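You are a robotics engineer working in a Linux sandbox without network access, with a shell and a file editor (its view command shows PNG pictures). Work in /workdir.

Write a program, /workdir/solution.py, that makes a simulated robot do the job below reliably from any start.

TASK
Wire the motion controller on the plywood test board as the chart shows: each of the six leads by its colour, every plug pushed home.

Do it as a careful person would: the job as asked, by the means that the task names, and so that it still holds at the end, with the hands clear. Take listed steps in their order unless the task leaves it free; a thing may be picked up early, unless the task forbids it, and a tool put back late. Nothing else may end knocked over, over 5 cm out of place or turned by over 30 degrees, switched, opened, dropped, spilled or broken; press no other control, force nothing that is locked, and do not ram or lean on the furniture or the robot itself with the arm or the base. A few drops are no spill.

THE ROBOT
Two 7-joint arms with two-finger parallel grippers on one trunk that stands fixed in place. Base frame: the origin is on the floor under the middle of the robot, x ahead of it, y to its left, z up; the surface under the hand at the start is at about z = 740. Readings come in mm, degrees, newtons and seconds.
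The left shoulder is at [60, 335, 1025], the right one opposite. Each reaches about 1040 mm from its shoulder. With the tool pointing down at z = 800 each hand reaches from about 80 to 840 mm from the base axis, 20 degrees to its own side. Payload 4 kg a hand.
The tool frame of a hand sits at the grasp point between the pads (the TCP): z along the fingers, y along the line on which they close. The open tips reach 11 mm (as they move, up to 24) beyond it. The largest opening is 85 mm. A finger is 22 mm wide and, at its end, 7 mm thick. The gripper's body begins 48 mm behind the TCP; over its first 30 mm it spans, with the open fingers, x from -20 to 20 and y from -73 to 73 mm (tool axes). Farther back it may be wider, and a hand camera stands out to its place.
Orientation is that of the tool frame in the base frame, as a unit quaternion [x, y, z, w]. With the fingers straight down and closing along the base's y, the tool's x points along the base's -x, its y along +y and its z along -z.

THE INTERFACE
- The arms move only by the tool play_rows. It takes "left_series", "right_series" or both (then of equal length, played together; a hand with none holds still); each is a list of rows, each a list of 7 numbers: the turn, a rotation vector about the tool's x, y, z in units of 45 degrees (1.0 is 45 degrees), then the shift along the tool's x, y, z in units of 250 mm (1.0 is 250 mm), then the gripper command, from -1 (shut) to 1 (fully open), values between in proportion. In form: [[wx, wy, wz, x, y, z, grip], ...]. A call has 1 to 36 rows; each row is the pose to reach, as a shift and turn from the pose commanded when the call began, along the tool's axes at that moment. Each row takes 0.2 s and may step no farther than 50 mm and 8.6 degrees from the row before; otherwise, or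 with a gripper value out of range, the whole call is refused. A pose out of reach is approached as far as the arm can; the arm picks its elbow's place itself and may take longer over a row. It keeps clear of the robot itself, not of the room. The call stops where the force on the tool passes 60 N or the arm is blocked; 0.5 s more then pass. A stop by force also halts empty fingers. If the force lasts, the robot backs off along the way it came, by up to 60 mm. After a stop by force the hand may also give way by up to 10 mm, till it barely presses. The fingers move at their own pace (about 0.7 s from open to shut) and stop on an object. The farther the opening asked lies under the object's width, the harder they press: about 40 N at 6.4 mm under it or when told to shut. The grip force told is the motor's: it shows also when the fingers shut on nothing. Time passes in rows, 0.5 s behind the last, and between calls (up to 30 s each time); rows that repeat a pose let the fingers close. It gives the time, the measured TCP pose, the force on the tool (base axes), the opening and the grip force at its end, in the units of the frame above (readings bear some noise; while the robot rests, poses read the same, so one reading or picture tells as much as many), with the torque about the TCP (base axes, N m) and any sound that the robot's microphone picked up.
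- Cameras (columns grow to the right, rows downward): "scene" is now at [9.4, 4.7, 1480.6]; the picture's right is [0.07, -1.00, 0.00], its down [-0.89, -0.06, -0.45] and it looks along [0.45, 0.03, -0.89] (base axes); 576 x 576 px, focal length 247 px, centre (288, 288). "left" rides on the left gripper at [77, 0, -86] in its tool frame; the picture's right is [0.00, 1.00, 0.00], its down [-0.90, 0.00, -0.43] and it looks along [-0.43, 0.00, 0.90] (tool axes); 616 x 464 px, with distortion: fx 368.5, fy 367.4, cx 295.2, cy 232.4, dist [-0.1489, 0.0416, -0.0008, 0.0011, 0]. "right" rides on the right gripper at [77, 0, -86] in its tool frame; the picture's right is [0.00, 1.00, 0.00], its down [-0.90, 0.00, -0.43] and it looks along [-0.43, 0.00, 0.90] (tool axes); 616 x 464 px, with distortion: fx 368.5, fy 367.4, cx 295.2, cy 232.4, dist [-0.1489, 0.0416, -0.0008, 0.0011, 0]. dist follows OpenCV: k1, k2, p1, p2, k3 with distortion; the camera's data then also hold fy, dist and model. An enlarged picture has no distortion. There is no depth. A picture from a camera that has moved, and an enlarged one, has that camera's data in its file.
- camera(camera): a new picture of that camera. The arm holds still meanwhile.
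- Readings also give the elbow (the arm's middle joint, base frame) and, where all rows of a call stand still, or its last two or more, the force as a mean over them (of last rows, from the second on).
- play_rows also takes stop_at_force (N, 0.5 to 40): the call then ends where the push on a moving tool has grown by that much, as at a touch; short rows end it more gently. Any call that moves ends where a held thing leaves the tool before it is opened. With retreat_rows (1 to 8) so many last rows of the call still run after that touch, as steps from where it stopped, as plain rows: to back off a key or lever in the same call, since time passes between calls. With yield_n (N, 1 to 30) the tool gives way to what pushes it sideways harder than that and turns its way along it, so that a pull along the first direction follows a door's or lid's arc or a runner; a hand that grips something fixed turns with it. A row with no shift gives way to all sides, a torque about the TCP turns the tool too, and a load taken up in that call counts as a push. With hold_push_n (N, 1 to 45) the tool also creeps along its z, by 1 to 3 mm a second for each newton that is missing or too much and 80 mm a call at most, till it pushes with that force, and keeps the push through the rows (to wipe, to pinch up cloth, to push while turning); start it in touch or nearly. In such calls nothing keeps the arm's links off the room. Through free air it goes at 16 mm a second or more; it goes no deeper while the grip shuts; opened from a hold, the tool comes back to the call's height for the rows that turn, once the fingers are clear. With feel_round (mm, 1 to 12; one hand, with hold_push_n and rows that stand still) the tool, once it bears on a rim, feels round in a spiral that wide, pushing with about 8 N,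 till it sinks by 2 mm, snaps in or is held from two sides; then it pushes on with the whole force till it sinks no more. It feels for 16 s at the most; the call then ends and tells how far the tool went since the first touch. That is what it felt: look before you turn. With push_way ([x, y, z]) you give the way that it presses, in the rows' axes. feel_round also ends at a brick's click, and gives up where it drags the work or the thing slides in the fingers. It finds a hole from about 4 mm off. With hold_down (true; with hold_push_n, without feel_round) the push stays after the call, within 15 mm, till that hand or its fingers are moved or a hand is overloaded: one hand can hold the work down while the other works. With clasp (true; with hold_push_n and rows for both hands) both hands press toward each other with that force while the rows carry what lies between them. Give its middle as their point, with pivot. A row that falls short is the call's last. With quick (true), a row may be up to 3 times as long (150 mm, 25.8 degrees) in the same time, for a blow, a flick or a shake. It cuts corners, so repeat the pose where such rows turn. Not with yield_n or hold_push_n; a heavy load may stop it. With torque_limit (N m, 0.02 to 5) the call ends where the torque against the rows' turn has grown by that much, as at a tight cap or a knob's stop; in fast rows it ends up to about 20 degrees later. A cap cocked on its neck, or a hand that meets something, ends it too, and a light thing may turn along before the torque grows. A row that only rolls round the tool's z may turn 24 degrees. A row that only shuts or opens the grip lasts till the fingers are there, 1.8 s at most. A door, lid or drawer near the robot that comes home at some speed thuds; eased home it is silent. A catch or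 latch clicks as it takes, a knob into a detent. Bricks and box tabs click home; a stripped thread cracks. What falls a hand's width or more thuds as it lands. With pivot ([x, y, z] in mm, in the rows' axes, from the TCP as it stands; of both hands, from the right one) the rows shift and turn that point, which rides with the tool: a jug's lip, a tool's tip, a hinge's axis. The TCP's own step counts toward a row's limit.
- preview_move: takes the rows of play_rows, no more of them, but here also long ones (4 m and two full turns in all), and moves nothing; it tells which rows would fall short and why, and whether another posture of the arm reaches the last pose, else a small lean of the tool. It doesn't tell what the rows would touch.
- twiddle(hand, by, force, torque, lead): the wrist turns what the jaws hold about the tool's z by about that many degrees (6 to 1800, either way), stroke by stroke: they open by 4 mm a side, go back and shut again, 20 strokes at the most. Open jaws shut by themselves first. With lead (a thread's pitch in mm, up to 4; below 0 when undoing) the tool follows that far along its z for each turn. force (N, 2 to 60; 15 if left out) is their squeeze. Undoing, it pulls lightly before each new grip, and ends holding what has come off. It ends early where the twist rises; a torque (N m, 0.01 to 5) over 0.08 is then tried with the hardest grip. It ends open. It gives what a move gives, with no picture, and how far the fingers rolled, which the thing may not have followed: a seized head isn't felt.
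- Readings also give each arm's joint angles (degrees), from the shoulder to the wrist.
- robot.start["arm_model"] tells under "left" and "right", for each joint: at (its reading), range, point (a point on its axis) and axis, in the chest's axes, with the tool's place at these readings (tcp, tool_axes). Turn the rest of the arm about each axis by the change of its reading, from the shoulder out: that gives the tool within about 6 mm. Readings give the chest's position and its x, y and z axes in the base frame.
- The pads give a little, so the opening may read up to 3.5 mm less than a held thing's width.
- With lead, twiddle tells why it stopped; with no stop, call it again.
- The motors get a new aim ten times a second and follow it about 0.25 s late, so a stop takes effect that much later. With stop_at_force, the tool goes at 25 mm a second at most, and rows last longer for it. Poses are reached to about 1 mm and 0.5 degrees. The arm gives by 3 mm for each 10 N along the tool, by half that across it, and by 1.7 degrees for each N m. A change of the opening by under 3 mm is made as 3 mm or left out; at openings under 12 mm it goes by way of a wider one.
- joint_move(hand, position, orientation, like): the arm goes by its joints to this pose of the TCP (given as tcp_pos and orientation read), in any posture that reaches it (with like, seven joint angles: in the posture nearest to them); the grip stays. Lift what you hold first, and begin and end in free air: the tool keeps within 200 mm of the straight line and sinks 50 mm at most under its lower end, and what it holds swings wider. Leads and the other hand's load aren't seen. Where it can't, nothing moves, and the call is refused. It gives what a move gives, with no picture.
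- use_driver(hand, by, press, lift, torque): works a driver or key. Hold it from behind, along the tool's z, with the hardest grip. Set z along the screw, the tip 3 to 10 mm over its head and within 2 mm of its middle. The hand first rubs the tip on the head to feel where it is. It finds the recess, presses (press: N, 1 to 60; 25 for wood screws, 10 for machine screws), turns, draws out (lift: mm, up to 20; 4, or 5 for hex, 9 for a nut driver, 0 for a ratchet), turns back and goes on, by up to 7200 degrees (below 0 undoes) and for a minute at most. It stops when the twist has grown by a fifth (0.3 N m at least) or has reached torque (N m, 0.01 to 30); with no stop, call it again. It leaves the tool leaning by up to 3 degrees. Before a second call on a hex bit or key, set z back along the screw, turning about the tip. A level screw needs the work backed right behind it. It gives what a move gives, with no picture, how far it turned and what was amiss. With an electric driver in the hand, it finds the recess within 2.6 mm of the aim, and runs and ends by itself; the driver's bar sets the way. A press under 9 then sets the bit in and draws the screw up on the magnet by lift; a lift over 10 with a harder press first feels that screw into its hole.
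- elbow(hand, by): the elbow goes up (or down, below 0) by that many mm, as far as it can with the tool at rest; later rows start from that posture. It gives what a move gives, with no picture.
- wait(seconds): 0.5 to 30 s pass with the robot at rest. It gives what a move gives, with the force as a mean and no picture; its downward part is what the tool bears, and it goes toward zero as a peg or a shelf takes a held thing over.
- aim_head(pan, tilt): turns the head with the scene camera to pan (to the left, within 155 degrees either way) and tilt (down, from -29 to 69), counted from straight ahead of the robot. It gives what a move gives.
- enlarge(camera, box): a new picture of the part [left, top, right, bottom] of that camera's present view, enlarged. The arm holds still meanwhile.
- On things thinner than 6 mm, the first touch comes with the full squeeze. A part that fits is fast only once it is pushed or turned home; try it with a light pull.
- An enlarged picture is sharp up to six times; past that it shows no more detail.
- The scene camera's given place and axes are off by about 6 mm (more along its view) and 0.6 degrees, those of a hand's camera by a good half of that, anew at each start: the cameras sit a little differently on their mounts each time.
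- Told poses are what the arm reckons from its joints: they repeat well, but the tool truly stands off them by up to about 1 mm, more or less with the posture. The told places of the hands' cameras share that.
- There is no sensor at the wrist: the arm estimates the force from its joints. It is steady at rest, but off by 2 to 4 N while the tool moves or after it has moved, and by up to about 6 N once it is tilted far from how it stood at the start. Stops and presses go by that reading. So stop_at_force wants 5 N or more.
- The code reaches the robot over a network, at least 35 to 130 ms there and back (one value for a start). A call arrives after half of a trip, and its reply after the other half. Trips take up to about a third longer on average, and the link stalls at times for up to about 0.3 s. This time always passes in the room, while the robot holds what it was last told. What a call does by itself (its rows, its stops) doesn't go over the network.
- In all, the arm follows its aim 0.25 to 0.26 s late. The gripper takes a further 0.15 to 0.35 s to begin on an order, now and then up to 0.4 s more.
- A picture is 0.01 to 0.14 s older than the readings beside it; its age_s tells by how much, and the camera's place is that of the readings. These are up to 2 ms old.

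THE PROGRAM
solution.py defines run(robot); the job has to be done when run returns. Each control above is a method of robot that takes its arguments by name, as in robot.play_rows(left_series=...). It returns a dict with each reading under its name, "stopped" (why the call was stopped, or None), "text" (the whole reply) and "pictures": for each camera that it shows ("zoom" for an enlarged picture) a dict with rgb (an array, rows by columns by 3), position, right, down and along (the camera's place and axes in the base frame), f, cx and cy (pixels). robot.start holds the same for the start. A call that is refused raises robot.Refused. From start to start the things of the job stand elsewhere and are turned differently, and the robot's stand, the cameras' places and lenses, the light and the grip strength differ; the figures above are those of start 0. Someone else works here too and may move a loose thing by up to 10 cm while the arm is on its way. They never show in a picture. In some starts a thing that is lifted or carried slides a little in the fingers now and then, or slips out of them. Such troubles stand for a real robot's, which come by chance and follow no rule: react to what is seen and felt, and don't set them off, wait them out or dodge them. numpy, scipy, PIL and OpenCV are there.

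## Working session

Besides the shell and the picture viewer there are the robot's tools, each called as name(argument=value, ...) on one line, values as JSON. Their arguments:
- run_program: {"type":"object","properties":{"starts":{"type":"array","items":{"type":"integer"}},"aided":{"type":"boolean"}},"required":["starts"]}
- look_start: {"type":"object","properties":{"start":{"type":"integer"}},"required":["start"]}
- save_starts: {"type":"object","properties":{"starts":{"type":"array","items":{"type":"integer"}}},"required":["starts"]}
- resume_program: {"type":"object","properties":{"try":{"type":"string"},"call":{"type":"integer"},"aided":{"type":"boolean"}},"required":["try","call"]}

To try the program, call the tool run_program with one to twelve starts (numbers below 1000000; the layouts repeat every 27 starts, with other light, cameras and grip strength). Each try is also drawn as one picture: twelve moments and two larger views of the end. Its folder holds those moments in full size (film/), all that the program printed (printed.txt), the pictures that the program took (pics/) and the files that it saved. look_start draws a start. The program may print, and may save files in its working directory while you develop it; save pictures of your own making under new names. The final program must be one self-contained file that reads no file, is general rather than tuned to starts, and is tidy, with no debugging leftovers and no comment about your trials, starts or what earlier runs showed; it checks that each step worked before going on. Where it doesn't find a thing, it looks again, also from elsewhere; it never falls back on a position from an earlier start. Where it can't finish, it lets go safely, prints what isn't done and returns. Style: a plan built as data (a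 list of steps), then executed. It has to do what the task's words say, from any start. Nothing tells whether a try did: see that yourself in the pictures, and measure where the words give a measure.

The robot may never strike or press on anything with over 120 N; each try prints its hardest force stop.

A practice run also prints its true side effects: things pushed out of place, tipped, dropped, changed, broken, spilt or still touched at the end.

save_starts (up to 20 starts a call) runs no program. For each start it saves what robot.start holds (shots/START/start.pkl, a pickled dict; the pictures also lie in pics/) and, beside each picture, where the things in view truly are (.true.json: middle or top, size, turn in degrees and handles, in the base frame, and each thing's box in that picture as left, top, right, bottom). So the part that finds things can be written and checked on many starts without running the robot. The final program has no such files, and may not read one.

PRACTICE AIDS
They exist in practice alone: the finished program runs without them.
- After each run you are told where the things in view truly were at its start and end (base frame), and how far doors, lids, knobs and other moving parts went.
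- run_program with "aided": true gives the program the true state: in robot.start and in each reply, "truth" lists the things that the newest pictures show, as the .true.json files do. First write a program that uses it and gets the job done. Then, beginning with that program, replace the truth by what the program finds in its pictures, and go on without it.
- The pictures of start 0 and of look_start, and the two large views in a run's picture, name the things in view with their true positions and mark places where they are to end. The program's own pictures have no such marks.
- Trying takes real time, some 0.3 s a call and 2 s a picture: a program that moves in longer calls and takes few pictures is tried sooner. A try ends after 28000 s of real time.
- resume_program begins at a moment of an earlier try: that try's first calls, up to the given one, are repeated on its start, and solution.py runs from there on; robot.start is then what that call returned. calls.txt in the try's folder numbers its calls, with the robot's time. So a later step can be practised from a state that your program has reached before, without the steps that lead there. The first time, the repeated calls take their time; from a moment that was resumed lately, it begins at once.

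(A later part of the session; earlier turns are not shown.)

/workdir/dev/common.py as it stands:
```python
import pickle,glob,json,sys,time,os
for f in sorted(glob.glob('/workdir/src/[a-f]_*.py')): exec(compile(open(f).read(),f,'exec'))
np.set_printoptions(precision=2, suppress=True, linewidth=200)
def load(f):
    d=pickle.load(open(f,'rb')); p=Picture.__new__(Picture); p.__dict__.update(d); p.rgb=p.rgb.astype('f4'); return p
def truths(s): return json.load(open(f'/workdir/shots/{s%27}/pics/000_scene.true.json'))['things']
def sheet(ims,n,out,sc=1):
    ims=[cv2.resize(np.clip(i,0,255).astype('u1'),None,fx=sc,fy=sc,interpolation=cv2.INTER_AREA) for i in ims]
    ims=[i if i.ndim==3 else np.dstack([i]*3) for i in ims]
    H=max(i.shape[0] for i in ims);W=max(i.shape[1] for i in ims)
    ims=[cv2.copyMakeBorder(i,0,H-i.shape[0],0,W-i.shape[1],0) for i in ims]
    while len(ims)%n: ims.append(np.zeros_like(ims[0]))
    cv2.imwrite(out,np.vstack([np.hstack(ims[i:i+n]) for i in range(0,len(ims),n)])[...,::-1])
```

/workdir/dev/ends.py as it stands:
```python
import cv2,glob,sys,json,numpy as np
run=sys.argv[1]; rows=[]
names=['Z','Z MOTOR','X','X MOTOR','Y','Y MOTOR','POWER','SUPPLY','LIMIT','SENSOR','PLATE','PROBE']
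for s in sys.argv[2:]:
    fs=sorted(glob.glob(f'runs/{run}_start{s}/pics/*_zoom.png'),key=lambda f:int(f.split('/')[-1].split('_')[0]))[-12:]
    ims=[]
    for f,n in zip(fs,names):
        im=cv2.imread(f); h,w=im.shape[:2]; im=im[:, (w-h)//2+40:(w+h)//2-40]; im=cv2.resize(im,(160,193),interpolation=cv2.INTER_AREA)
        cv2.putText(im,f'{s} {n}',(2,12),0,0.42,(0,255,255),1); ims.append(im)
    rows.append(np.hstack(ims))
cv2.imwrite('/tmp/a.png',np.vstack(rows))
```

View /tmp/b.png

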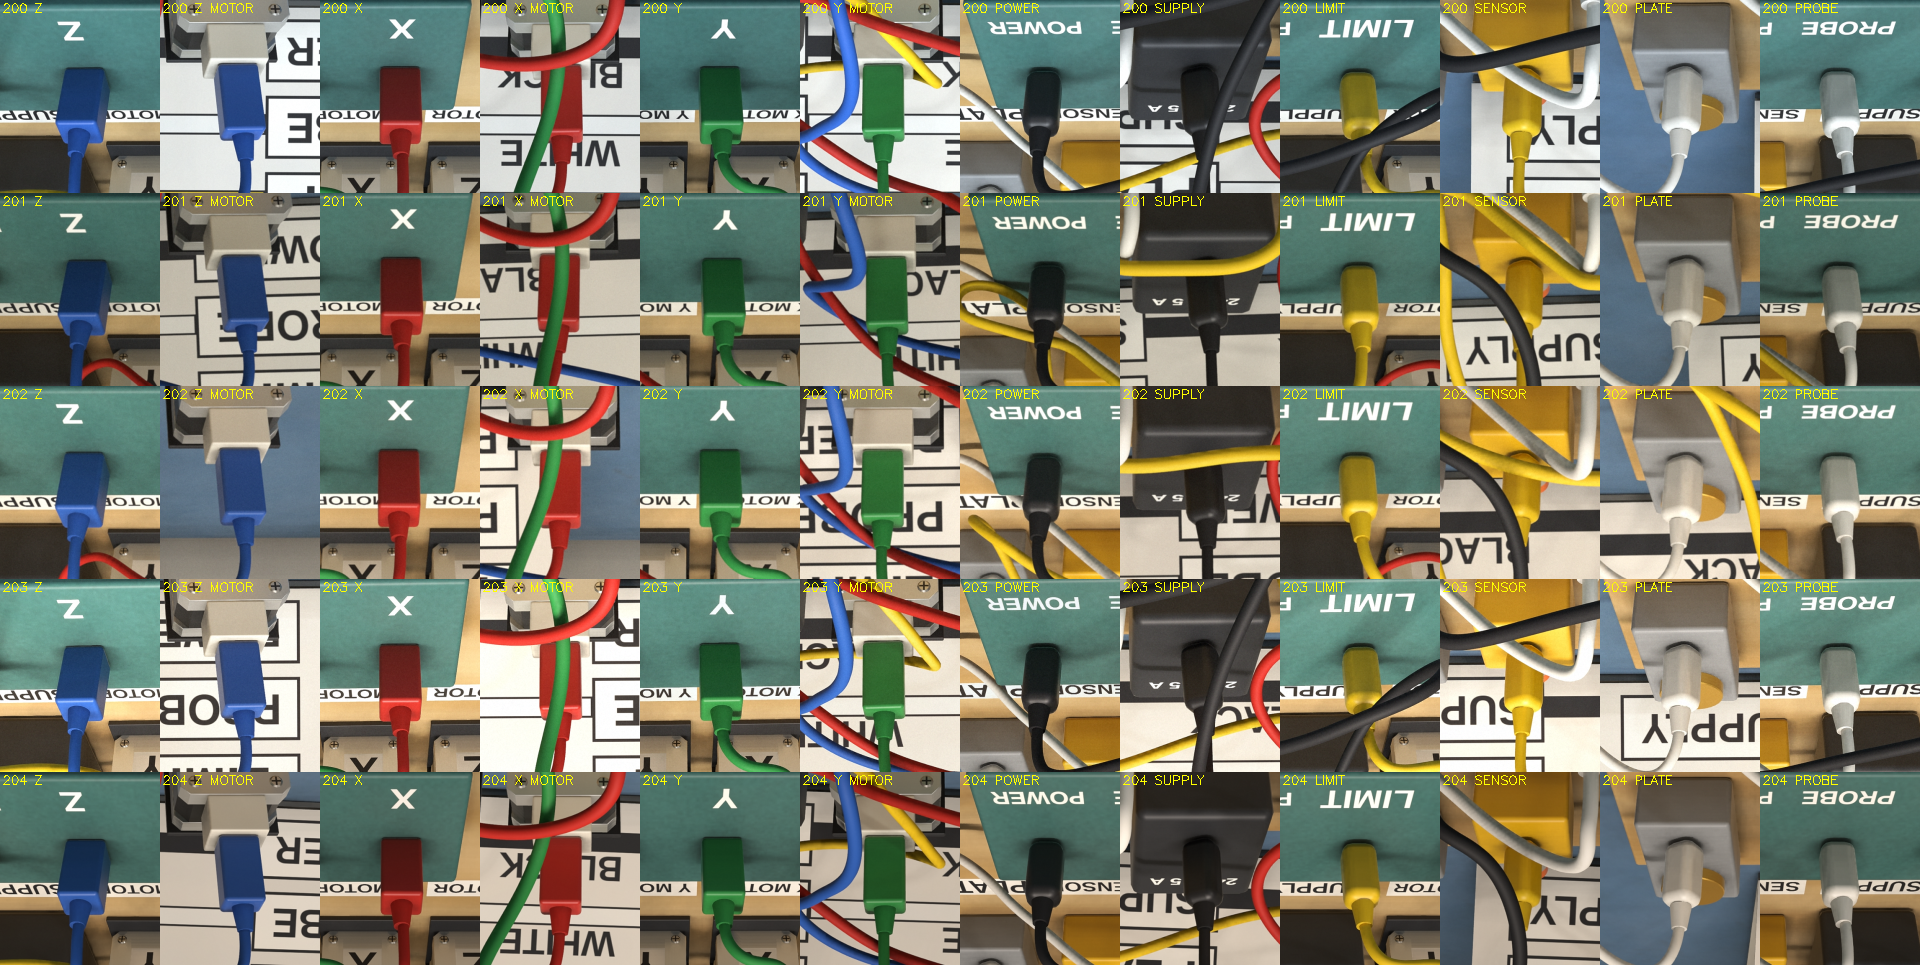

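View /tmp/a.png

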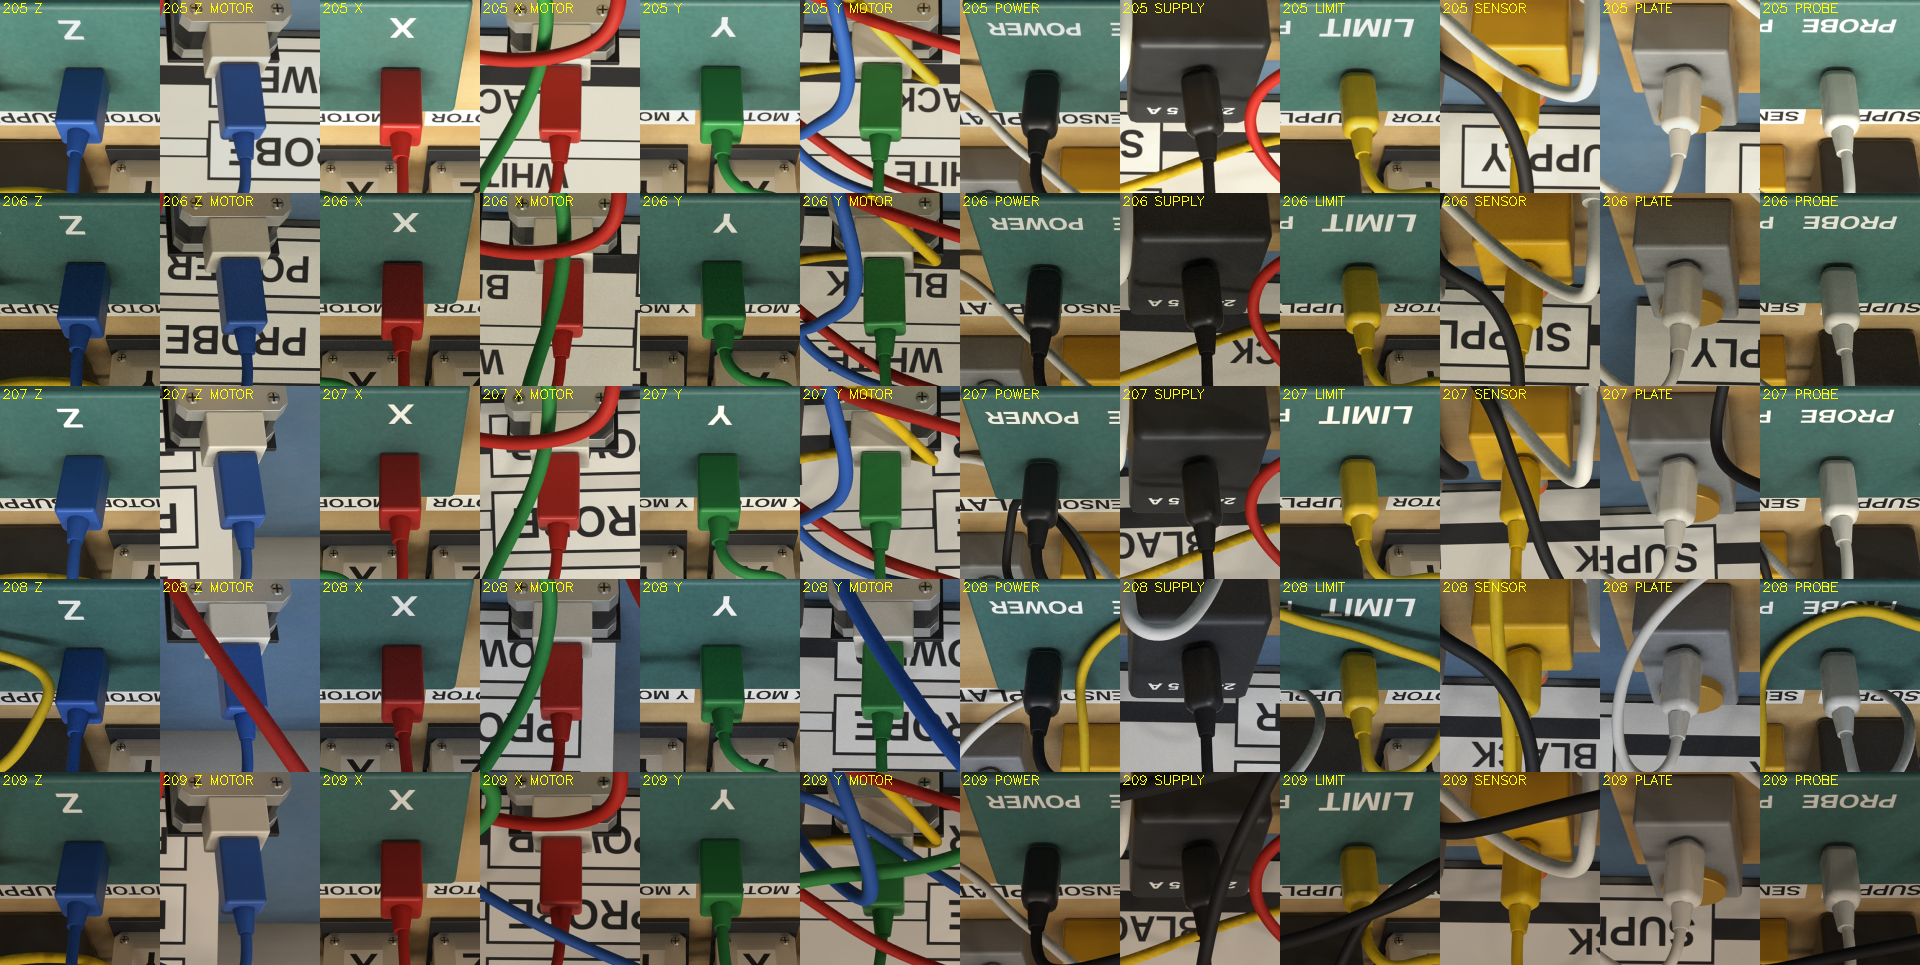

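run_program(starts=[210,211,212,213,214,215,216,217,218], aided=false)

```text
start 210: the program ran to its end; ended at 1078 s after 597 calls; force stops 0; side effects: none; picture: runs/047_start210/film.png
truly, at the start (base frame, mm): red lead middle [575.0, -306.0, 743.0]; red plug middle [594.0, -202.0, 747.0], turned -108.0 degrees; red plug middle [631.0, -217.0, 747.0], turned -101.0 degrees; green lead middle [697.0, 407.0, 743.0]; green plug middle [703.0, 303.0, 747.0], turned -70.0 degrees; green plug middle [742.0, 313.0, 747.0], turned -67.0 degrees; blue lead middle [326.0, -145.0, 743.0]; blue plug middle [376.0, -53.0, 747.0], turned -126.0 degrees; blue plug middle [407.0, -78.0, 747.0], turned -119.0 degrees; yellow lead middle [369.0, 407.0, 743.0]; yellow plug middle [406.0, 309.0, 746.0], turned -54.0 degrees; yellow plug middle [440.0, 330.0, 746.0], turned -44.0 degrees; white lead middle [669.0, -256.0, 743.0]; white plug middle [681.0, -152.0, 746.0], turned -106.0 degrees; white plug middle [719.0, -164.0, 746.0], turned -91.0 degrees; black lead middle [606.0, 454.0, 743.0]
truly, at the end (base frame, mm): red lead middle [626.0, 119.0, 837.0]; red plug middle [560.0, 180.0, 793.0], turned 89.0 degrees; red plug middle [670.0, 163.0, 823.0], turned -91.0 degrees; green lead middle [616.0, 131.0, 891.0]; green plug middle [670.0, 105.0, 823.0], turned 89.0 degrees; green plug middle [560.0, 138.0, 793.0], turned -91.0 degrees; blue lead middle [654.0, 124.0, 849.0]; blue plug middle [560.0, 96.0, 793.0], turned 89.0 degrees; blue plug middle [670.0, 221.0, 823.0], turned -91.0 degrees; yellow lead middle [643.0, 69.0, 818.0]; yellow plug middle [560.0, 54.0, 793.0], turned -91.0 degrees; white lead middle [608.0, -66.0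, 801.0]; white plug middle [560.0, 12.0, 793.0], turned 89.0 degrees; black lead middle [637.0, -3.0, 880.0]; black plug middle [664.0, 43.0, 801.0], turned 119.0 degrees; black plug middle [561.0, -30.0, 795.0], turned -91.0 degrees
Setback with the blue lead from Z to Z MOTOR: the right hand fell short of [336.  73. 910.].

start 211: the program ran to its end; ended at 1490 s after 803 calls; force stops 0; side effects: none; picture: runs/047_start211/film.png
truly, at the start (base frame, mm): red lead middle [656.0, -203.0, 744.0]; red plug middle [644.0, -101.0, 747.0], turned -20.0 degrees; red plug middle [675.0, -99.0, 747.0], turned -2.0 degrees; green lead middle [699.0, 470.0, 745.0]; green plug middle [730.0, 371.0, 747.0], turned -159.0 degrees; green plug middle [765.0, 389.0, 747.0], turned -115.0 degrees; blue lead middle [483.0, -124.0, 743.0]; blue plug middle [478.0, -19.0, 747.0], turned -95.0 degrees; blue plug middle [518.0, -25.0, 747.0], turned -88.0 degrees; yellow lead middle [550.0, 379.0, 743.0]; yellow plug middle [471.0, 310.0, 746.0], turned -124.0 degrees; yellow plug middle [502.0, 285.0, 746.0], turned -114.0 degrees; white lead middle [709.0, -212.0, 744.0]; white plug middle [752.0, -113.0, 746.0], turned -124.0 degrees; white plug middle [766.0, -131.0, 746.0], turned 174.0 degrees; black lead middle [702.0, 494.0, 754.0]
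truly, at the end (base frame, mm): red lead middle [657.0, 251.0, 881.0]; red plug middle [720.0, 213.0, 823.0], turned -91.0 degrees; red plug middle [610.0, 230.0, 793.0], turned 90.0 degrees; green lead middle [649.0, 132.0, 830.0]; green plug middle [720.0, 155.0, 823.0], turned -90.0 degrees; green plug middle [610.0, 188.0, 793.0], turned -90.0 degrees; blue lead middle [688.0, 174.0, 850.0]; blue plug middle [609.0, 146.0, 793.0], turned 90.0 degrees; blue plug middle [720.0, 271.0, 823.0], turned -90.0 degrees; yellow lead middle [691.0, 118.0, 814.0]; yellow plug middle [610.0, 104.0, 793.0], turned -89.0 degrees; white lead middle [643.0, -21.0, 830.0]; white plug middle [610.0, 62.0, 793.0], turned -1.0 degrees; black lead middle [647.0, 112.0, 821.0]; black plug middle [610.0, 21.0, 795.0], turned -180.0 degrees

start 212: the program ran to its end; ended at 1529 s after 829 calls; force stops 0; side effects: none; picture: runs/047_start212/film.png
truly, at the start (base frame, mm): red lead middle [599.0, -209.0, 743.0]; red plug middle [614.0, -105.0, 747.0], turned -106.0 degrees; red plug middle [652.0, -118.0, 747.0], turned -99.0 degrees; green lead middle [753.0, 448.0, 743.0]; green plug middle [731.0, 346.0, 747.0], turned -85.0 degrees; green plug middle [771.0, 345.0, 747.0], turned -83.0 degrees; blue lead middle [448.0, -254.0, 743.0]; blue plug middle [446.0, -149.0, 747.0], turned -97.0 degrees; blue plug middle [486.0, -156.0, 747.0], turned -90.0 degrees; yellow lead middle [471.0, 490.0, 743.0]; yellow plug middle [488.0, 386.0, 746.0], turned -65.0 degrees; yellow plug middle [526.0, 400.0, 746.0], turned -56.0 degrees; white lead middle [703.0, -217.0, 743.0]; white plug middle [707.0, -112.0, 746.0], turned -102.0 degrees; white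 plug middle [746.0, -120.0, 746.0], turned -86.0 degrees; black lead middle [654.0, 456.0, 743.0]
truly, at the end (base frame, mm): red lead middle [612.0, 171.0, 839.0]; green lead middle [618.0, 131.0, 856.0]; green plug middle [670.0, 155.0, 823.0], turned 90.0 degrees; green plug middle [560.0, 188.0, 793.0], turned -91.0 degrees; blue lead middle [638.0, 165.0, 864.0]; yellow lead middle [579.0, 66.0, 812.0]; yellow plug middle [560.0, 104.0, 793.0], turned -90.0 degrees; white lead middle [609.0, -15.0, 797.0]; white plug middle [560.0, 62.0, 793.0], turned 89.0 degrees; black lead middle [636.0, 45.0, 877.0]; black plug middle [560.0, 20.0, 795.0], turned -91.0 degrees
Setback with the black lead from POWER to SUPPLY: stopped in row 10 (left hand): the held thing left the tool; the commanded pose is now the measured one.
Setback with the red lead from X to X MOTOR: stopped in row 7 (right hand): the held thing left the tool; the commanded pose is now the measured one.
Setback with the blue lead from Z to Z MOTOR: stopped in row 10 (right hand): the held thing left the tool; the commanded pose is now the measured one.

start 213: the program ran to its end; ended at 1470 s after 783 calls; force stops 0; side effects: none; picture: runs/047_start213/film.png
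truly, at the start (base frame, mm): red lead middle [605.0, -309.0, 743.0]; red plug middle [590.0, -205.0, 747.0], turned -89.0 degrees; red plug middle [630.0, -207.0, 747.0], turned -82.0 degrees; green lead middle [651.0, 368.0, 743.0]; green plug middle [687.0, 271.0, 747.0], turned -59.0 degrees; green plug middle [721.0, 289.0, 747.0], turned 98.0 degrees; blue lead middle [476.0, -271.0, 743.0]; blue plug middle [426.0, -179.0, 747.0], turned -69.0 degrees; blue plug middle [464.0, -167.0, 747.0], turned -62.0 degrees; yellow lead middle [514.0, 348.0, 743.0]; yellow plug middle [490.0, 245.0, 746.0], turned -86.0 degrees; yellow plug middle [530.0, 244.0, 746.0], turned -76.0 degrees; white lead middle [706.0, -303.0, 743.0]; white plug middle [672.0, -204.0, 746.0], turned -81.0 degrees; white plug middle [711.0, -198.0, 746.0], turned -65.0 degrees; black lead middle [567.0, 365.0, 744.0]
truly, at the end (base frame, mm): red lead middle [628.0, 71.0, 835.0]; red plug middle [560.0, 130.0, 793.0], turned 90.0 degrees; red plug middle [670.0, 113.0, 823.0], turned -90.0 degrees; green lead middle [615.0, 98.0, 820.0]; green plug middle [670.0, 55.0, 823.0], turned 89.0 degrees; green plug middle [559.0, 88.0, 793.0], turned 90.0 degrees; blue lead middle [653.0, 74.0, 846.0]; blue plug middle [560.0, 46.0, 793.0], turned 90.0 degrees; blue plug middle [670.0, 171.0, 823.0], turned -90.0 degrees; yellow lead middle [642.0, 20.0, 819.0]; yellow plug middle [560.0, 4.0, 793.0], turned -91.0 degrees; white lead middle [608.0, -115.0, 799.0]; white plug middle [560.0, -38.0, 793.0], turned 87.0 degrees; white plug middle [664.0, -123.0, 785.0], turned -60.0 degrees; black lead middle [633.0, -52.0, 881.0]; black plug middle [664.0, -7.0, 801.0], turned 120.0 degrees
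Setback with the white lead from PROBE to PLATE: stopped in row 10 (right hand): the held thing left the tool; the commanded pose is now the measured one.
Setback with the green lead from Y to Y MOTOR: stopped in row 11 (right hand): the held thing left the tool; the commanded pose is now the measured one.
Setback with the green lead from Y to Y MOTOR: stopped in row 7 (right hand): the held thing left the tool; the commanded pose is now the measured one.

start 214: the program ran to its end; ended at 1186 s after 652 calls; force stops 0; side effects: none; picture: runs/047_start214/film.png
truly, at the start (base frame, mm): red lead middle [684.0, -314.0, 743.0]; red plug middle [656.0, -213.0, 747.0], turned -82.0 degrees; red plug middle [696.0, -210.0, 747.0], turned -75.0 degrees; green lead middle [750.0, 386.0, 744.0]; green plug middle [732.0, 284.0, 748.0], turned -90.0 degrees; green plug middle [764.0, 283.0, 747.0], turned -107.0 degrees; blue lead middle [464.0, -190.0, 743.0]; blue plug middle [431.0, -90.0, 747.0], turned -80.0 degrees; blue plug middle [471.0, -85.0, 747.0], turned -73.0 degrees; yellow lead middle [484.0, 333.0, 743.0]; yellow plug middle [471.0, 228.0, 746.0], turned -82.0 degrees; yellow plug middle [510.0, 231.0, 746.0], turned -73.0 degrees; white lead middle [804.0, -320.0, 743.0]; white plug middle [755.0, -227.0, 746.0], turned -72.0 degrees; white plug middle [794.0, -215.0, 746.0], turned -57.0 degrees; black lead middle [717.0, 370.0, 744.0]
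truly, at the end (base frame, mm): red lead middle [672.0, 65.0, 850.0]; red plug middle [610.0, 130.0, 793.0], turned 90.0 degrees; red plug middle [720.0, 113.0, 823.0], turned -91.0 degrees; green lead middle [667.0, 19.0, 866.0]; green plug middle [720.0, 55.0, 823.0], turned 90.0 degrees; green plug middle [610.0, 88.0, 793.0], turned 89.0 degrees; blue lead middle [688.0, 68.0, 846.0]; blue plug middle [610.0, 46.0, 793.0], turned 89.0 degrees; blue plug middle [720.0, 171.0, 823.0], turned -90.0 degrees; yellow lead middle [692.0, 20.0, 820.0]; yellow plug middle [610.0, 4.0, 793.0], turned -91.0 degrees; white lead middle [657.0, -116.0, 797.0]; white plug middle [610.0, -38.0, 793.0], turned 89.0 degrees; black lead middle [682.0, -51.0, 881.0]; black plug middle [610.0, -80.0, 795.0], turned -90.0 degrees; skull half middle [439.0, 720.0, 763.0], turned 0.0 degrees

start 215: the program ran to its end; ended at 1036 s after 567 calls; force stops 0; side effects: none; picture: runs/047_start215/film.png
truly, at the start (base frame, mm): red lead middle [624.0, -306.0, 743.0]; red plug middle [588.0, -209.0, 747.0], turned -71.0 degrees; red plug middle [627.0, -200.0, 747.0], turned -54.0 degrees; green lead middle [673.0, 416.0, 743.0]; green plug middle [672.0, 312.0, 747.0], turned -74.0 degrees; green plug middle [712.0, 319.0, 747.0], turned -71.0 degrees; blue lead middle [376.0, -304.0, 743.0]; blue plug middle [390.0, -200.0, 747.0], turned -105.0 degrees; blue plug middle [428.0, -212.0, 747.0], turned -98.0 degrees; yellow lead middle [482.0, 368.0, 743.0]; yellow plug middle [455.0, 267.0, 746.0], turned -90.0 degrees; yellow plug middle [495.0, 264.0, 746.0], turned -80.0 degrees; white lead middle [679.0, -386.0, 743.0]; white plug middle [654.0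, -284.0, 746.0], turned -89.0 degrees; white plug middle [694.0, -282.0, 746.0], turned -71.0 degrees; black lead middle [573.0, 380.0, 743.0]
truly, at the end (base frame, mm): red lead middle [626.0, 68.0, 836.0]; green lead middle [617.0, 88.0, 891.0]; green plug middle [670.0, 55.0, 823.0], turned 89.0 degrees; green plug middle [560.0, 88.0, 793.0], turned -91.0 degrees; blue lead middle [654.0, 74.0, 849.0]; blue plug middle [560.0, 46.0, 793.0], turned 90.0 degrees; blue plug middle [670.0, 171.0, 823.0], turned -90.0 degrees; yellow lead middle [642.0, 19.0, 819.0]; yellow plug middle [560.0, 4.0, 793.0], turned -90.0 degrees; white lead middle [632.0, -55.0, 822.0]; white plug middle [560.0, -38.0, 793.0], turned 90.0 degrees; black lead middle [632.0, -49.0, 882.0]; black plug middle [560.0, -80.0, 795.0], turned -91.0 degrees; skull half middle [390.0, 720.0, 763.0], turned 0.0 degrees; tall rib middle [390.0, 756.0, 798.0], turned -90.0 degrees

start 216: the program ran to its end; ended at 1067 s after 581 calls; force stops 0; side effects: none; picture: runs/047_start216/film.png
truly, at the start (base frame, mm): red lead middle [602.0, -369.0, 743.0]; red plug middle [575.0, -267.0, 747.0], turned -83.0 degrees; red plug middle [615.0, -264.0, 747.0], turned -76.0 degrees; green lead middle [656.0, 414.0, 743.0]; green plug middle [654.0, 309.0, 747.0], turned -74.0 degrees; green plug middle [694.0, 316.0, 747.0], turned -72.0 degrees; blue lead middle [420.0, -217.0, 743.0]; blue plug middle [440.0, -114.0, 747.0], turned -109.0 degrees; blue plug middle [477.0, -129.0, 747.0], turned -102.0 degrees; yellow lead middle [407.0, 255.0, 743.0]; yellow plug middle [439.0, 154.0, 746.0], turned -57.0 degrees; yellow plug middle [474.0, 173.0, 746.0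], turned -48.0 degrees; white lead middle [687.0, -325.0, 743.0]; white plug middle [692.0, -220.0, 746.0], turned -103.0 degrees; white plug middle [731.0, -230.0, 746.0], turned -87.0 degrees; black lead middle [586.0, 416.0, 743.0]
truly, at the end (base frame, mm): red lead middle [605.0, 150.0, 882.0]; red plug middle [670.0, 113.0, 823.0], turned -91.0 degrees; red plug middle [560.0, 130.0, 793.0], turned 90.0 degrees; green lead middle [613.0, 72.0, 893.0]; green plug middle [670.0, 55.0, 823.0], turned 90.0 degrees; green plug middle [560.0, 88.0, 793.0], turned -90.0 degrees; blue lead middle [587.0, 114.0, 888.0]; blue plug middle [559.0, 46.0, 793.0], turned 90.0 degrees; yellow lead middle [580.0, -34.0, 812.0]; yellow plug middle [560.0, 4.0, 793.0], turned -90.0 degrees; white lead middle [609.0, -114.0, 796.0]; white plug middle [560.0, -38.0, 793.0], turned 89.0 degrees; black lead middle [570.0, -18.0, 838.0]; black plug middle [561.0, -80.0, 795.0], turned -92.0 degrees; skull half middle [390.0, 720.0, 763.0], turned 0.0 degrees; tall rib middle [390.0, 756.0, 798.0], turned -90.0 degrees

start 217: the program ran to its end; ended at 1073 s after 576 calls; force stops 0; side effects: none; picture: runs/047_start217/film.png
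truly, at the start (base frame, mm): red lead middle [669.0, -305.0, 743.0]; red plug middle [664.0, -200.0, 747.0], turned -95.0 degrees; red plug middle [703.0, -206.0, 747.0], turned -88.0 degrees; green lead middle [729.0, 387.0, 743.0]; green plug middle [742.0, 283.0, 747.0], turned -66.0 degrees; green plug middle [780.0, 296.0, 747.0], turned -64.0 degrees; blue lead middle [540.0, -296.0, 743.0]; blue plug middle [472.0, -216.0, 747.0], turned -57.0 degrees; blue plug middle [507.0, -196.0, 747.0], turned -50.0 degrees; yellow lead middle [491.0, 342.0, 743.0]; yellow plug middle [527.0, 243.0, 746.0], turned -55.0 degrees; yellow plug middle [562.0, 264.0, 746.0], turned -45.0 degrees; white lead middle [738.0, -362.0, 743.0]; white plug middle [744.0, -257.0, 746.0], turned -103.0 degrees; white plug middle [782.0, -267.0, 746.0], turned -88.0 degrees; black lead middle [655.0, 385.0, 743.0]
truly, at the end (base frame, mm): red lead middle [657.0, 153.0, 880.0]; red plug middle [720.0, 113.0, 823.0], turned -90.0 degrees; green lead middle [664.0, 74.0, 894.0]; green plug middle [720.0, 55.0, 823.0], turned 90.0 degrees; green plug middle [610.0, 88.0, 793.0], turned -90.0 degrees; blue lead middle [636.0, 118.0, 886.0]; blue plug middle [609.0, 46.0, 793.0], turned 90.0 degrees; yellow lead middle [693.0, 19.0, 819.0]; yellow plug middle [610.0, 4.0, 793.0], turned -91.0 degrees; white lead middle [658.0, -116.0, 798.0]; white plug middle [610.0, -38.0, 793.0], turned 90.0 degrees; black lead middle [683.0, -53.0, 881.0]; black plug middle [609.0, -80.0, 795.0], turned -90.0 degrees; skull half middle [440.0, 720.0, 763.0], turned 0.0 degrees; tall rib middle [440.0, 756.0, 798.0], turned -90.0 degrees

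start 218: the program ran to its end; ended at 1643 s after 910 calls; force stops 0; side effects: none; picture: runs/047_start218/film.png
truly, at the start (base frame, mm): red lead middle [587.0, -234.0, 743.0]; red plug middle [609.0, -131.0, 747.0], turned -110.0 degrees; red plug middle [646.0, -147.0, 747.0], turned -103.0 degrees; green lead middle [698.0, 462.0, 743.0]; green plug middle [670.0, 361.0, 747.0], turned -89.0 degrees; green plug middle [710.0, 358.0, 747.0], turned -87.0 degrees; blue lead middle [434.0, -172.0, 743.0]; blue plug middle [479.0, -77.0, 747.0], turned -123.0 degrees; blue plug middle [511.0, -101.0, 747.0], turned -116.0 degrees; yellow lead middle [383.0, 352.0, 743.0]; yellow plug middle [393.0, 247.0, 746.0], turned -69.0 degrees; yellow plug middle [432.0, 258.0, 746.0], turned -60.0 degrees; white lead middle [758.0, -244.0, 743.0]; white plug middle [714.0, -149.0, 746.0], turned -75.0 degrees; white plug middle [752.0, -139.0, 746.0], turned -59.0 degrees; black lead middle [561.0, 474.0, 743.0]
truly, at the end (base frame, mm): red lead middle [605.0, 246.0, 888.0]; red plug middle [560.0, 230.0, 793.0], turned 90.0 degrees; green lead middle [617.0, 186.0, 892.0]; green plug middle [670.0, 155.0, 823.0], turned 90.0 degrees; green plug middle [560.0, 188.0, 793.0], turned -90.0 degrees; blue lead middle [606.0, 215.0, 871.0]; blue plug middle [560.0, 146.0, 793.0], turned 89.0 degrees; yellow lead middle [579.0, 66.0, 812.0]; yellow plug middle [560.0, 104.0, 793.0], turned -90.0 degrees; white lead middle [609.0, -14.0, 794.0]; white plug middle [560.0, 62.0, 793.0], turned 90.0 degrees; black lead middle [607.0, 107.0, 846.0]; black plug middle [560.0, 20.0, 795.0], turned -90.0 degrees
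Setback with the black lead from POWER to SUPPLY: the plug has slid in the left hand.
Setback with the black lead from POWER to SUPPLY: stopped in row 6 (right hand): the arm was blocked; the commanded pose is now the measured one.
Setback with the black lead from POWER to SUPPLY: stopped in row 6 (right hand): the arm was blocked; the commanded pose is now the measured one.
Setback with the black lead from POWER to SUPPLY: stopped in row 6 (right hand): the arm was blocked; the commanded pose is now the measured one.
Setback with the blue lead from Z to Z MOTOR: stopped in row 9 (right hand): the held thing left the tool; the commanded pose is now the measured one.
```

```bash
cd /workdir; python3 dev/ends.py 047 210 211 212 213 214; cp /tmp/a.png /tmp/b.png; python3 dev/ends.py 047 215 216 217 218; cat runs/047_start218/printed.txt; grep -n -i -E "block|stop" runs/047_start218/calls.txt | head
```

```text
Setback with the black lead from POWER to SUPPLY: the plug has slid in the left hand.
Setback with the black lead from POWER to SUPPLY: stopped in row 6 (right hand): the arm was blocked; the commanded pose is now the measured one.
Setback with the black lead from POWER to SUPPLY: stopped in row 6 (right hand): the arm was blocked; the commanded pose is now the measured one.
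Setback with the black lead from POWER to SUPPLY: stopped in row 6 (right hand): the arm was blocked; the commanded pose is now the measured one.
Setback with the blue lead from Z to Z MOTOR: stopped in row 9 (right hand): the held thing left the tool; the commanded pose is now the measured one.
```

View /tmp/b.png

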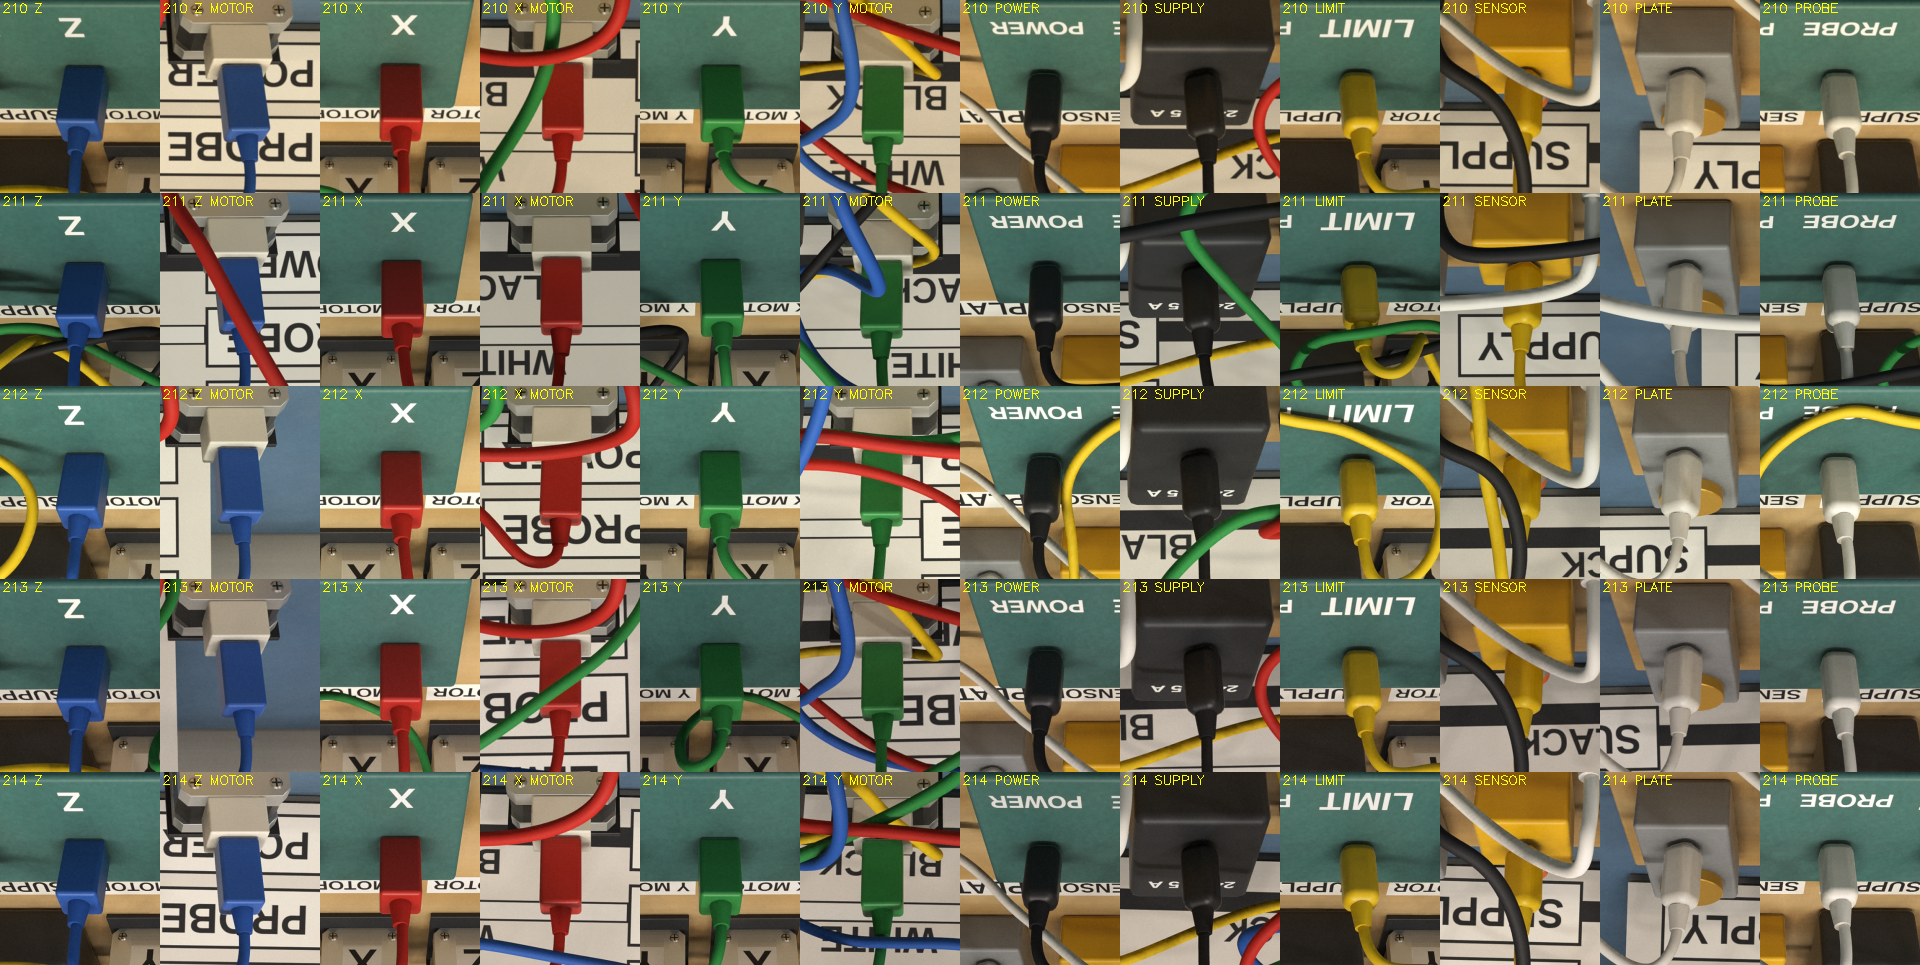

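View /tmp/a.png

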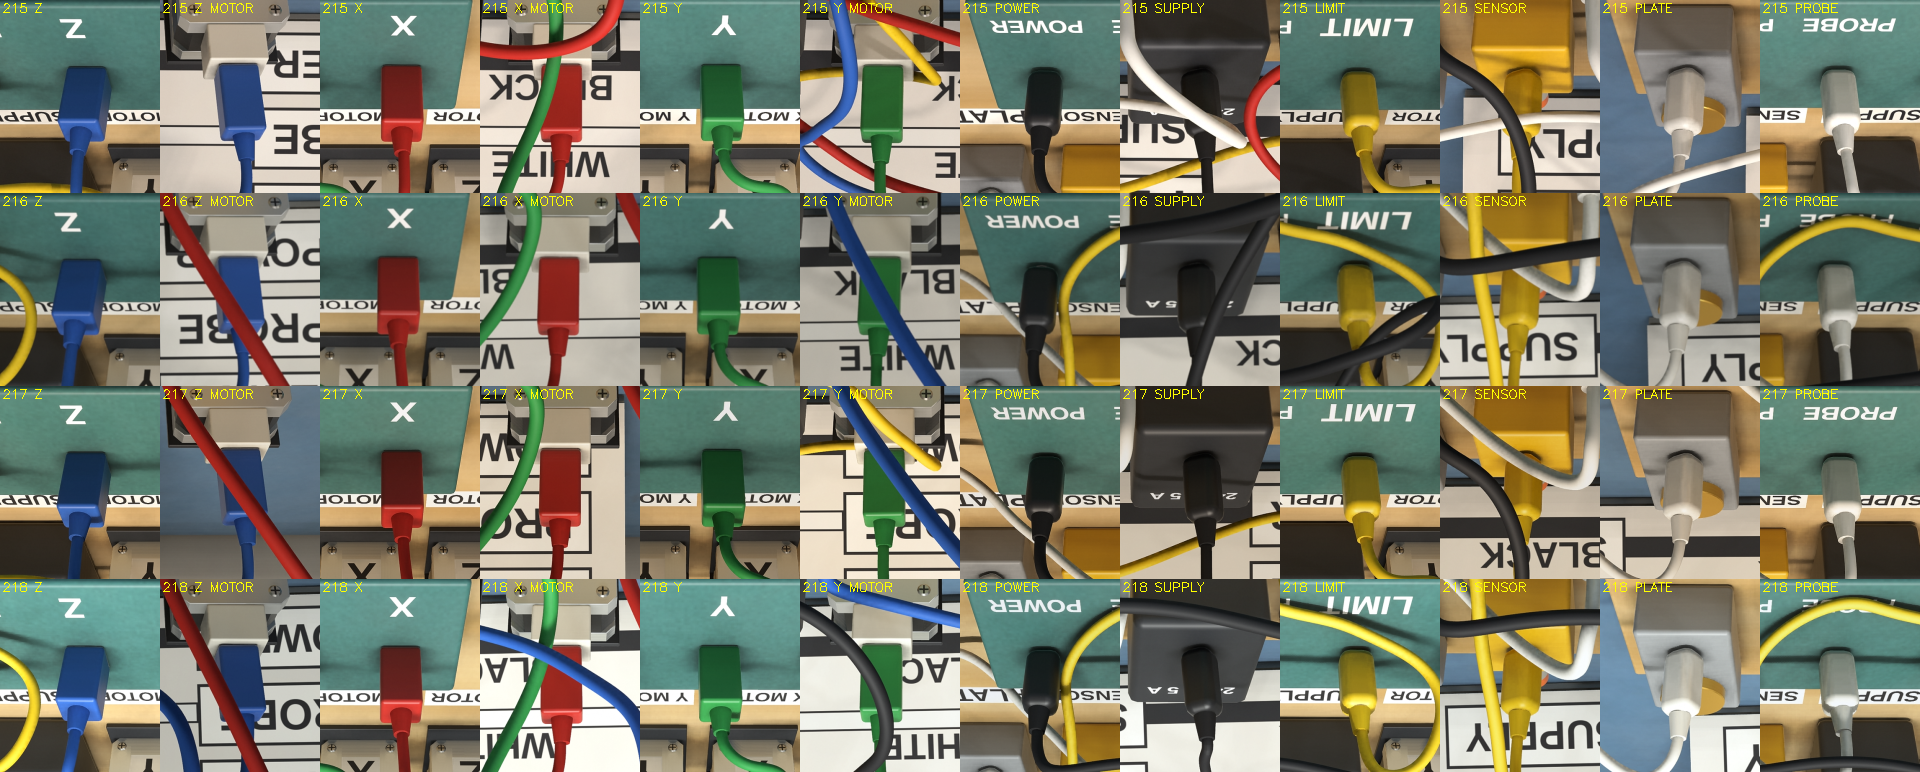

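```bash
cd /workdir && ls runs/047_start218/film; awk '$2>380 && $2<800' runs/047_start218/calls.txt | awk '{printf "%s:%s:%s ", $1,$2,substr($4,1,5)}' | fold -w 220; echo; head -3 runs/047_start218/calls.txt; cat dev/mkstate.py; cat dev/exp5.py
```

```text
00_0s.png
01_57s.png
02_99s.png
03_158s.png
04_257s.png
05_402s.png
06_556s.png
07_764s.png
08_947s.png
09_1174s.png
10_1375s.png
11_1643s.png
199:380.1:play_ 200:382.5:play_ 201:388.1:wait 202:388.1:enlar 203:389.2:wait 204:389.3:enlar 205:394.9:wait 206:395.0:enlar 207:396.1:wait 208:396.1:enlar 209:401.7:wait 210:401.8:enlar 211:402.9:wait 212:403.0:enlar 21
3:408.6:wait 214:408.6:enlar 215:409.7:wait 216:409.8:enlar 217:415.4:wait 218:415.4:enlar 219:416.5:wait 220:416.6:enlar 221:422.2:wait 222:422.3:enlar 223:423.3:wait 224:423.4:enlar 225:429.0:wait 226:429.1:enlar 227:4
30.2:wait 228:430.3:enlar 229:435.9:wait 230:436.0:enlar 231:437.1:wait 232:437.1:enlar 233:442.7:wait 234:442.8:enlar 235:443.9:wait 236:443.9:enlar 237:449.6:wait 238:449.7:enlar 239:450.8:wait 240:450.9:enlar 241:452.
1:play_ 242:452.1:enlar 243:454.6:play_ 244:454.7:enlar 245:455.7:play_ 246:455.7:enlar 247:456.9:play_ 248:458.3:play_ 249:458.4:enlar 250:460.2:play_ 251:462.6:play_ 252:465.0:play_ 253:467.3:play_ 254:469.5:play_ 255:
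471.1:play_ 256:473.5:play_ 257:475.3:play_ 258:476.8:play_ 259:482.4:wait 260:482.5:enlar 261:483.6:wait 262:483.6:enlar 263:484.8:play_ 264:484.9:enlar 265:487.4:play_ 266:487.5:enlar 267:488.4:play_ 268:488.5:enlar 26
9:489.7:play_ 270:491.1:play_ 271:491.2:enlar 272:493.2:play_ 273:496.0:play_ 274:498.4:play_ 275:500.9:play_ 276:504.0:play_ 277:505.8:play_ 278:508.0:play_ 279:509.6:play_ 280:511.6:play_ 281:513.6:play_ 282:515.6:play
_ 283:517.6:play_ 284:519.6:play_ 285:521.6:play_ 286:523.1:play_ 287:525.3:joint 288:527.5:play_ 289:529.2:play_ 290:534.0:play_ 291:553.2:play_ 292:554.6:play_ 293:556.4:play_ 294:557.7:play_ 295:561.1:play_ 296:563.1:
joint 297:563.2:enlar 298:566.4:play_ 299:567.7:play_ 300:567.8:camer 301:570.1:play_ 302:572.0:play_ 303:573.6:play_ 304:577.4:play_ 305:581.2:play_ 306:584.6:play_ 307:587.0:play_ 308:592.5:wait 309:592.6:enlar 310:593
.7:wait 311:593.7:enlar 312:599.3:wait 313:599.4:enlar 314:600.5:wait 315:600.6:enlar 316:601.9:play_ 317:602.0:enlar 318:605.6:play_ 319:606.8:play_ 320:612.4:wait 321:612.5:enlar 322:613.5:wait 323:613.6:enlar 324:619.
2:wait 325:619.3:enlar 326:620.4:wait 327:620.5:enlar 328:621.7:play_ 329:621.8:enlar 330:624.4:play_ 331:624.4:enlar 332:625.4:play_ 333:625.5:enlar 334:626.8:play_ 335:628.2:play_ 336:628.3:enlar 337:630.2:play_ 338:63
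2.6:play_ 339:635.0:play_ 340:637.4:play_ 341:639.6:play_ 342:641.2:play_ 343:643.5:play_ 344:645.3:play_ 345:646.8:play_ 346:652.4:wait 347:652.4:enlar 348:653.5:wait 349:653.6:enlar 350:654.8:play_ 351:654.9:enlar 352:
657.2:play_ 353:659.2:play_ 354:661.3:joint 355:665.5:play_ 356:667.8:play_ 357:670.0:play_ 358:675.6:wait 359:675.6:enlar 360:676.7:wait 361:676.8:enlar 362:678.8:play_ 363:678.9:enlar 364:681.0:play_ 365:681.1:enlar 36
6:683.7:play_ 367:683.8:enlar 368:685.8:play_ 369:685.8:enlar 370:687.9:play_ 371:687.9:enlar 372:690.0:play_ 373:693.6:play_ 374:694.8:play_ 375:700.4:wait 376:700.5:enlar 377:701.6:wait 378:701.6:enlar 379:703.7:play_ 
380:703.7:enlar 381:705.7:play_ 382:705.8:enlar 383:708.6:play_ 384:708.6:enlar 385:710.6:play_ 386:710.7:enlar 387:712.7:play_ 388:712.8:enlar 389:714.8:play_ 390:719.3:play_ 391:723.4:play_ 392:724.8:play_ 393:730.4:wa
it 394:730.5:enlar 395:731.5:wait 396:731.7:enlar 397:733.7:play_ 398:733.8:enlar 399:735.8:play_ 400:735.9:enlar 401:738.5:play_ 402:738.6:enlar 403:740.8:play_ 404:740.8:enlar 405:742.8:play_ 406:742.9:enlar 407:746.2:
play_ 408:748.0:play_ 409:748.1:enlar 410:750.1:play_ 411:753.1:play_ 412:758.5:play_ 413:763.6:play_ 414:767.3:play_ 415:769.7:play_ 416:772.3:play_ 417:775.2:play_ 418:777.8:play_ 419:779.6:play_ 420:779.7:enlar 421:78
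1.5:play_ 422:781.5:enlar 423:784.8:play_ 424:788.7:play_ 425:790.1:play_ 426:792.0:play_ 427:793.2:play_ 428:795.6:play_ 429:797.3:joint 430:799.5:play_ 
1 12.4 s joint_move
2 15.9 s joint_move
3 17.1 s aim_head
"""python3 dev/mkstate.py RUN_startS -> python source of restore(robot) that rebuilds the Job's calibration"""
exec(open('/workdir/dev/common.py').read())
import re
d='runs/'+sys.argv[1]; log=open(d+'/log.txt').read()
m=re.search(r'fit_board.*?<\[(.*?)\]',log); Bp=[float(x) for x in m[1].split()]
st={}
for cam in ('left','right','scene'):
    p=load(sorted(glob.glob(f'{d}/p*_{cam}.pkl'))[4])
    st[cam]=(p.table_colour.tolist(), ((p.place-p.tool[0])@p.tool[1]).tolist() if cam!='scene' else None)
print(f'''

def restore(robot):
    ST = {st!r}
    pictures = {{}}
    for cam in ('scene', 'left', 'right'):
        r = robot.camera(camera=cam); pictures.update(r['pictures']); robot.start.update(r)
    robot.start['pictures'] = pictures
    job = Job(robot); cell = job.cell; job.board = Pose(np.array({Bp!r}), np.eye(3))
    cell.table_colour = {{k: np.array(v[0], 'f4') for k, v in ST.items()}}; cell.overview = Picture(pictures['scene'], table_colour=cell.table_colour['scene'])
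    for a in cell.arms:
        place, axes = a.measured; a.camera_shift = np.array(ST[a.hand][1]) - (np.array(pictures[a.hand]['position']) - place) @ axes
        if 1.2 < a.width < 20: a.opening = SHUT; a.held = pushing_hold(a, a.side, LEAN)
    return job
''')


def run(robot):
    job = restore(robot); CTX['job'] = job; job.seated.add('PLATE')
    carry_out(job, WIRING[0]); carry_out(job, WIRING[1])
    carry_out(job, WIRING[2]); print(job.seated)
```

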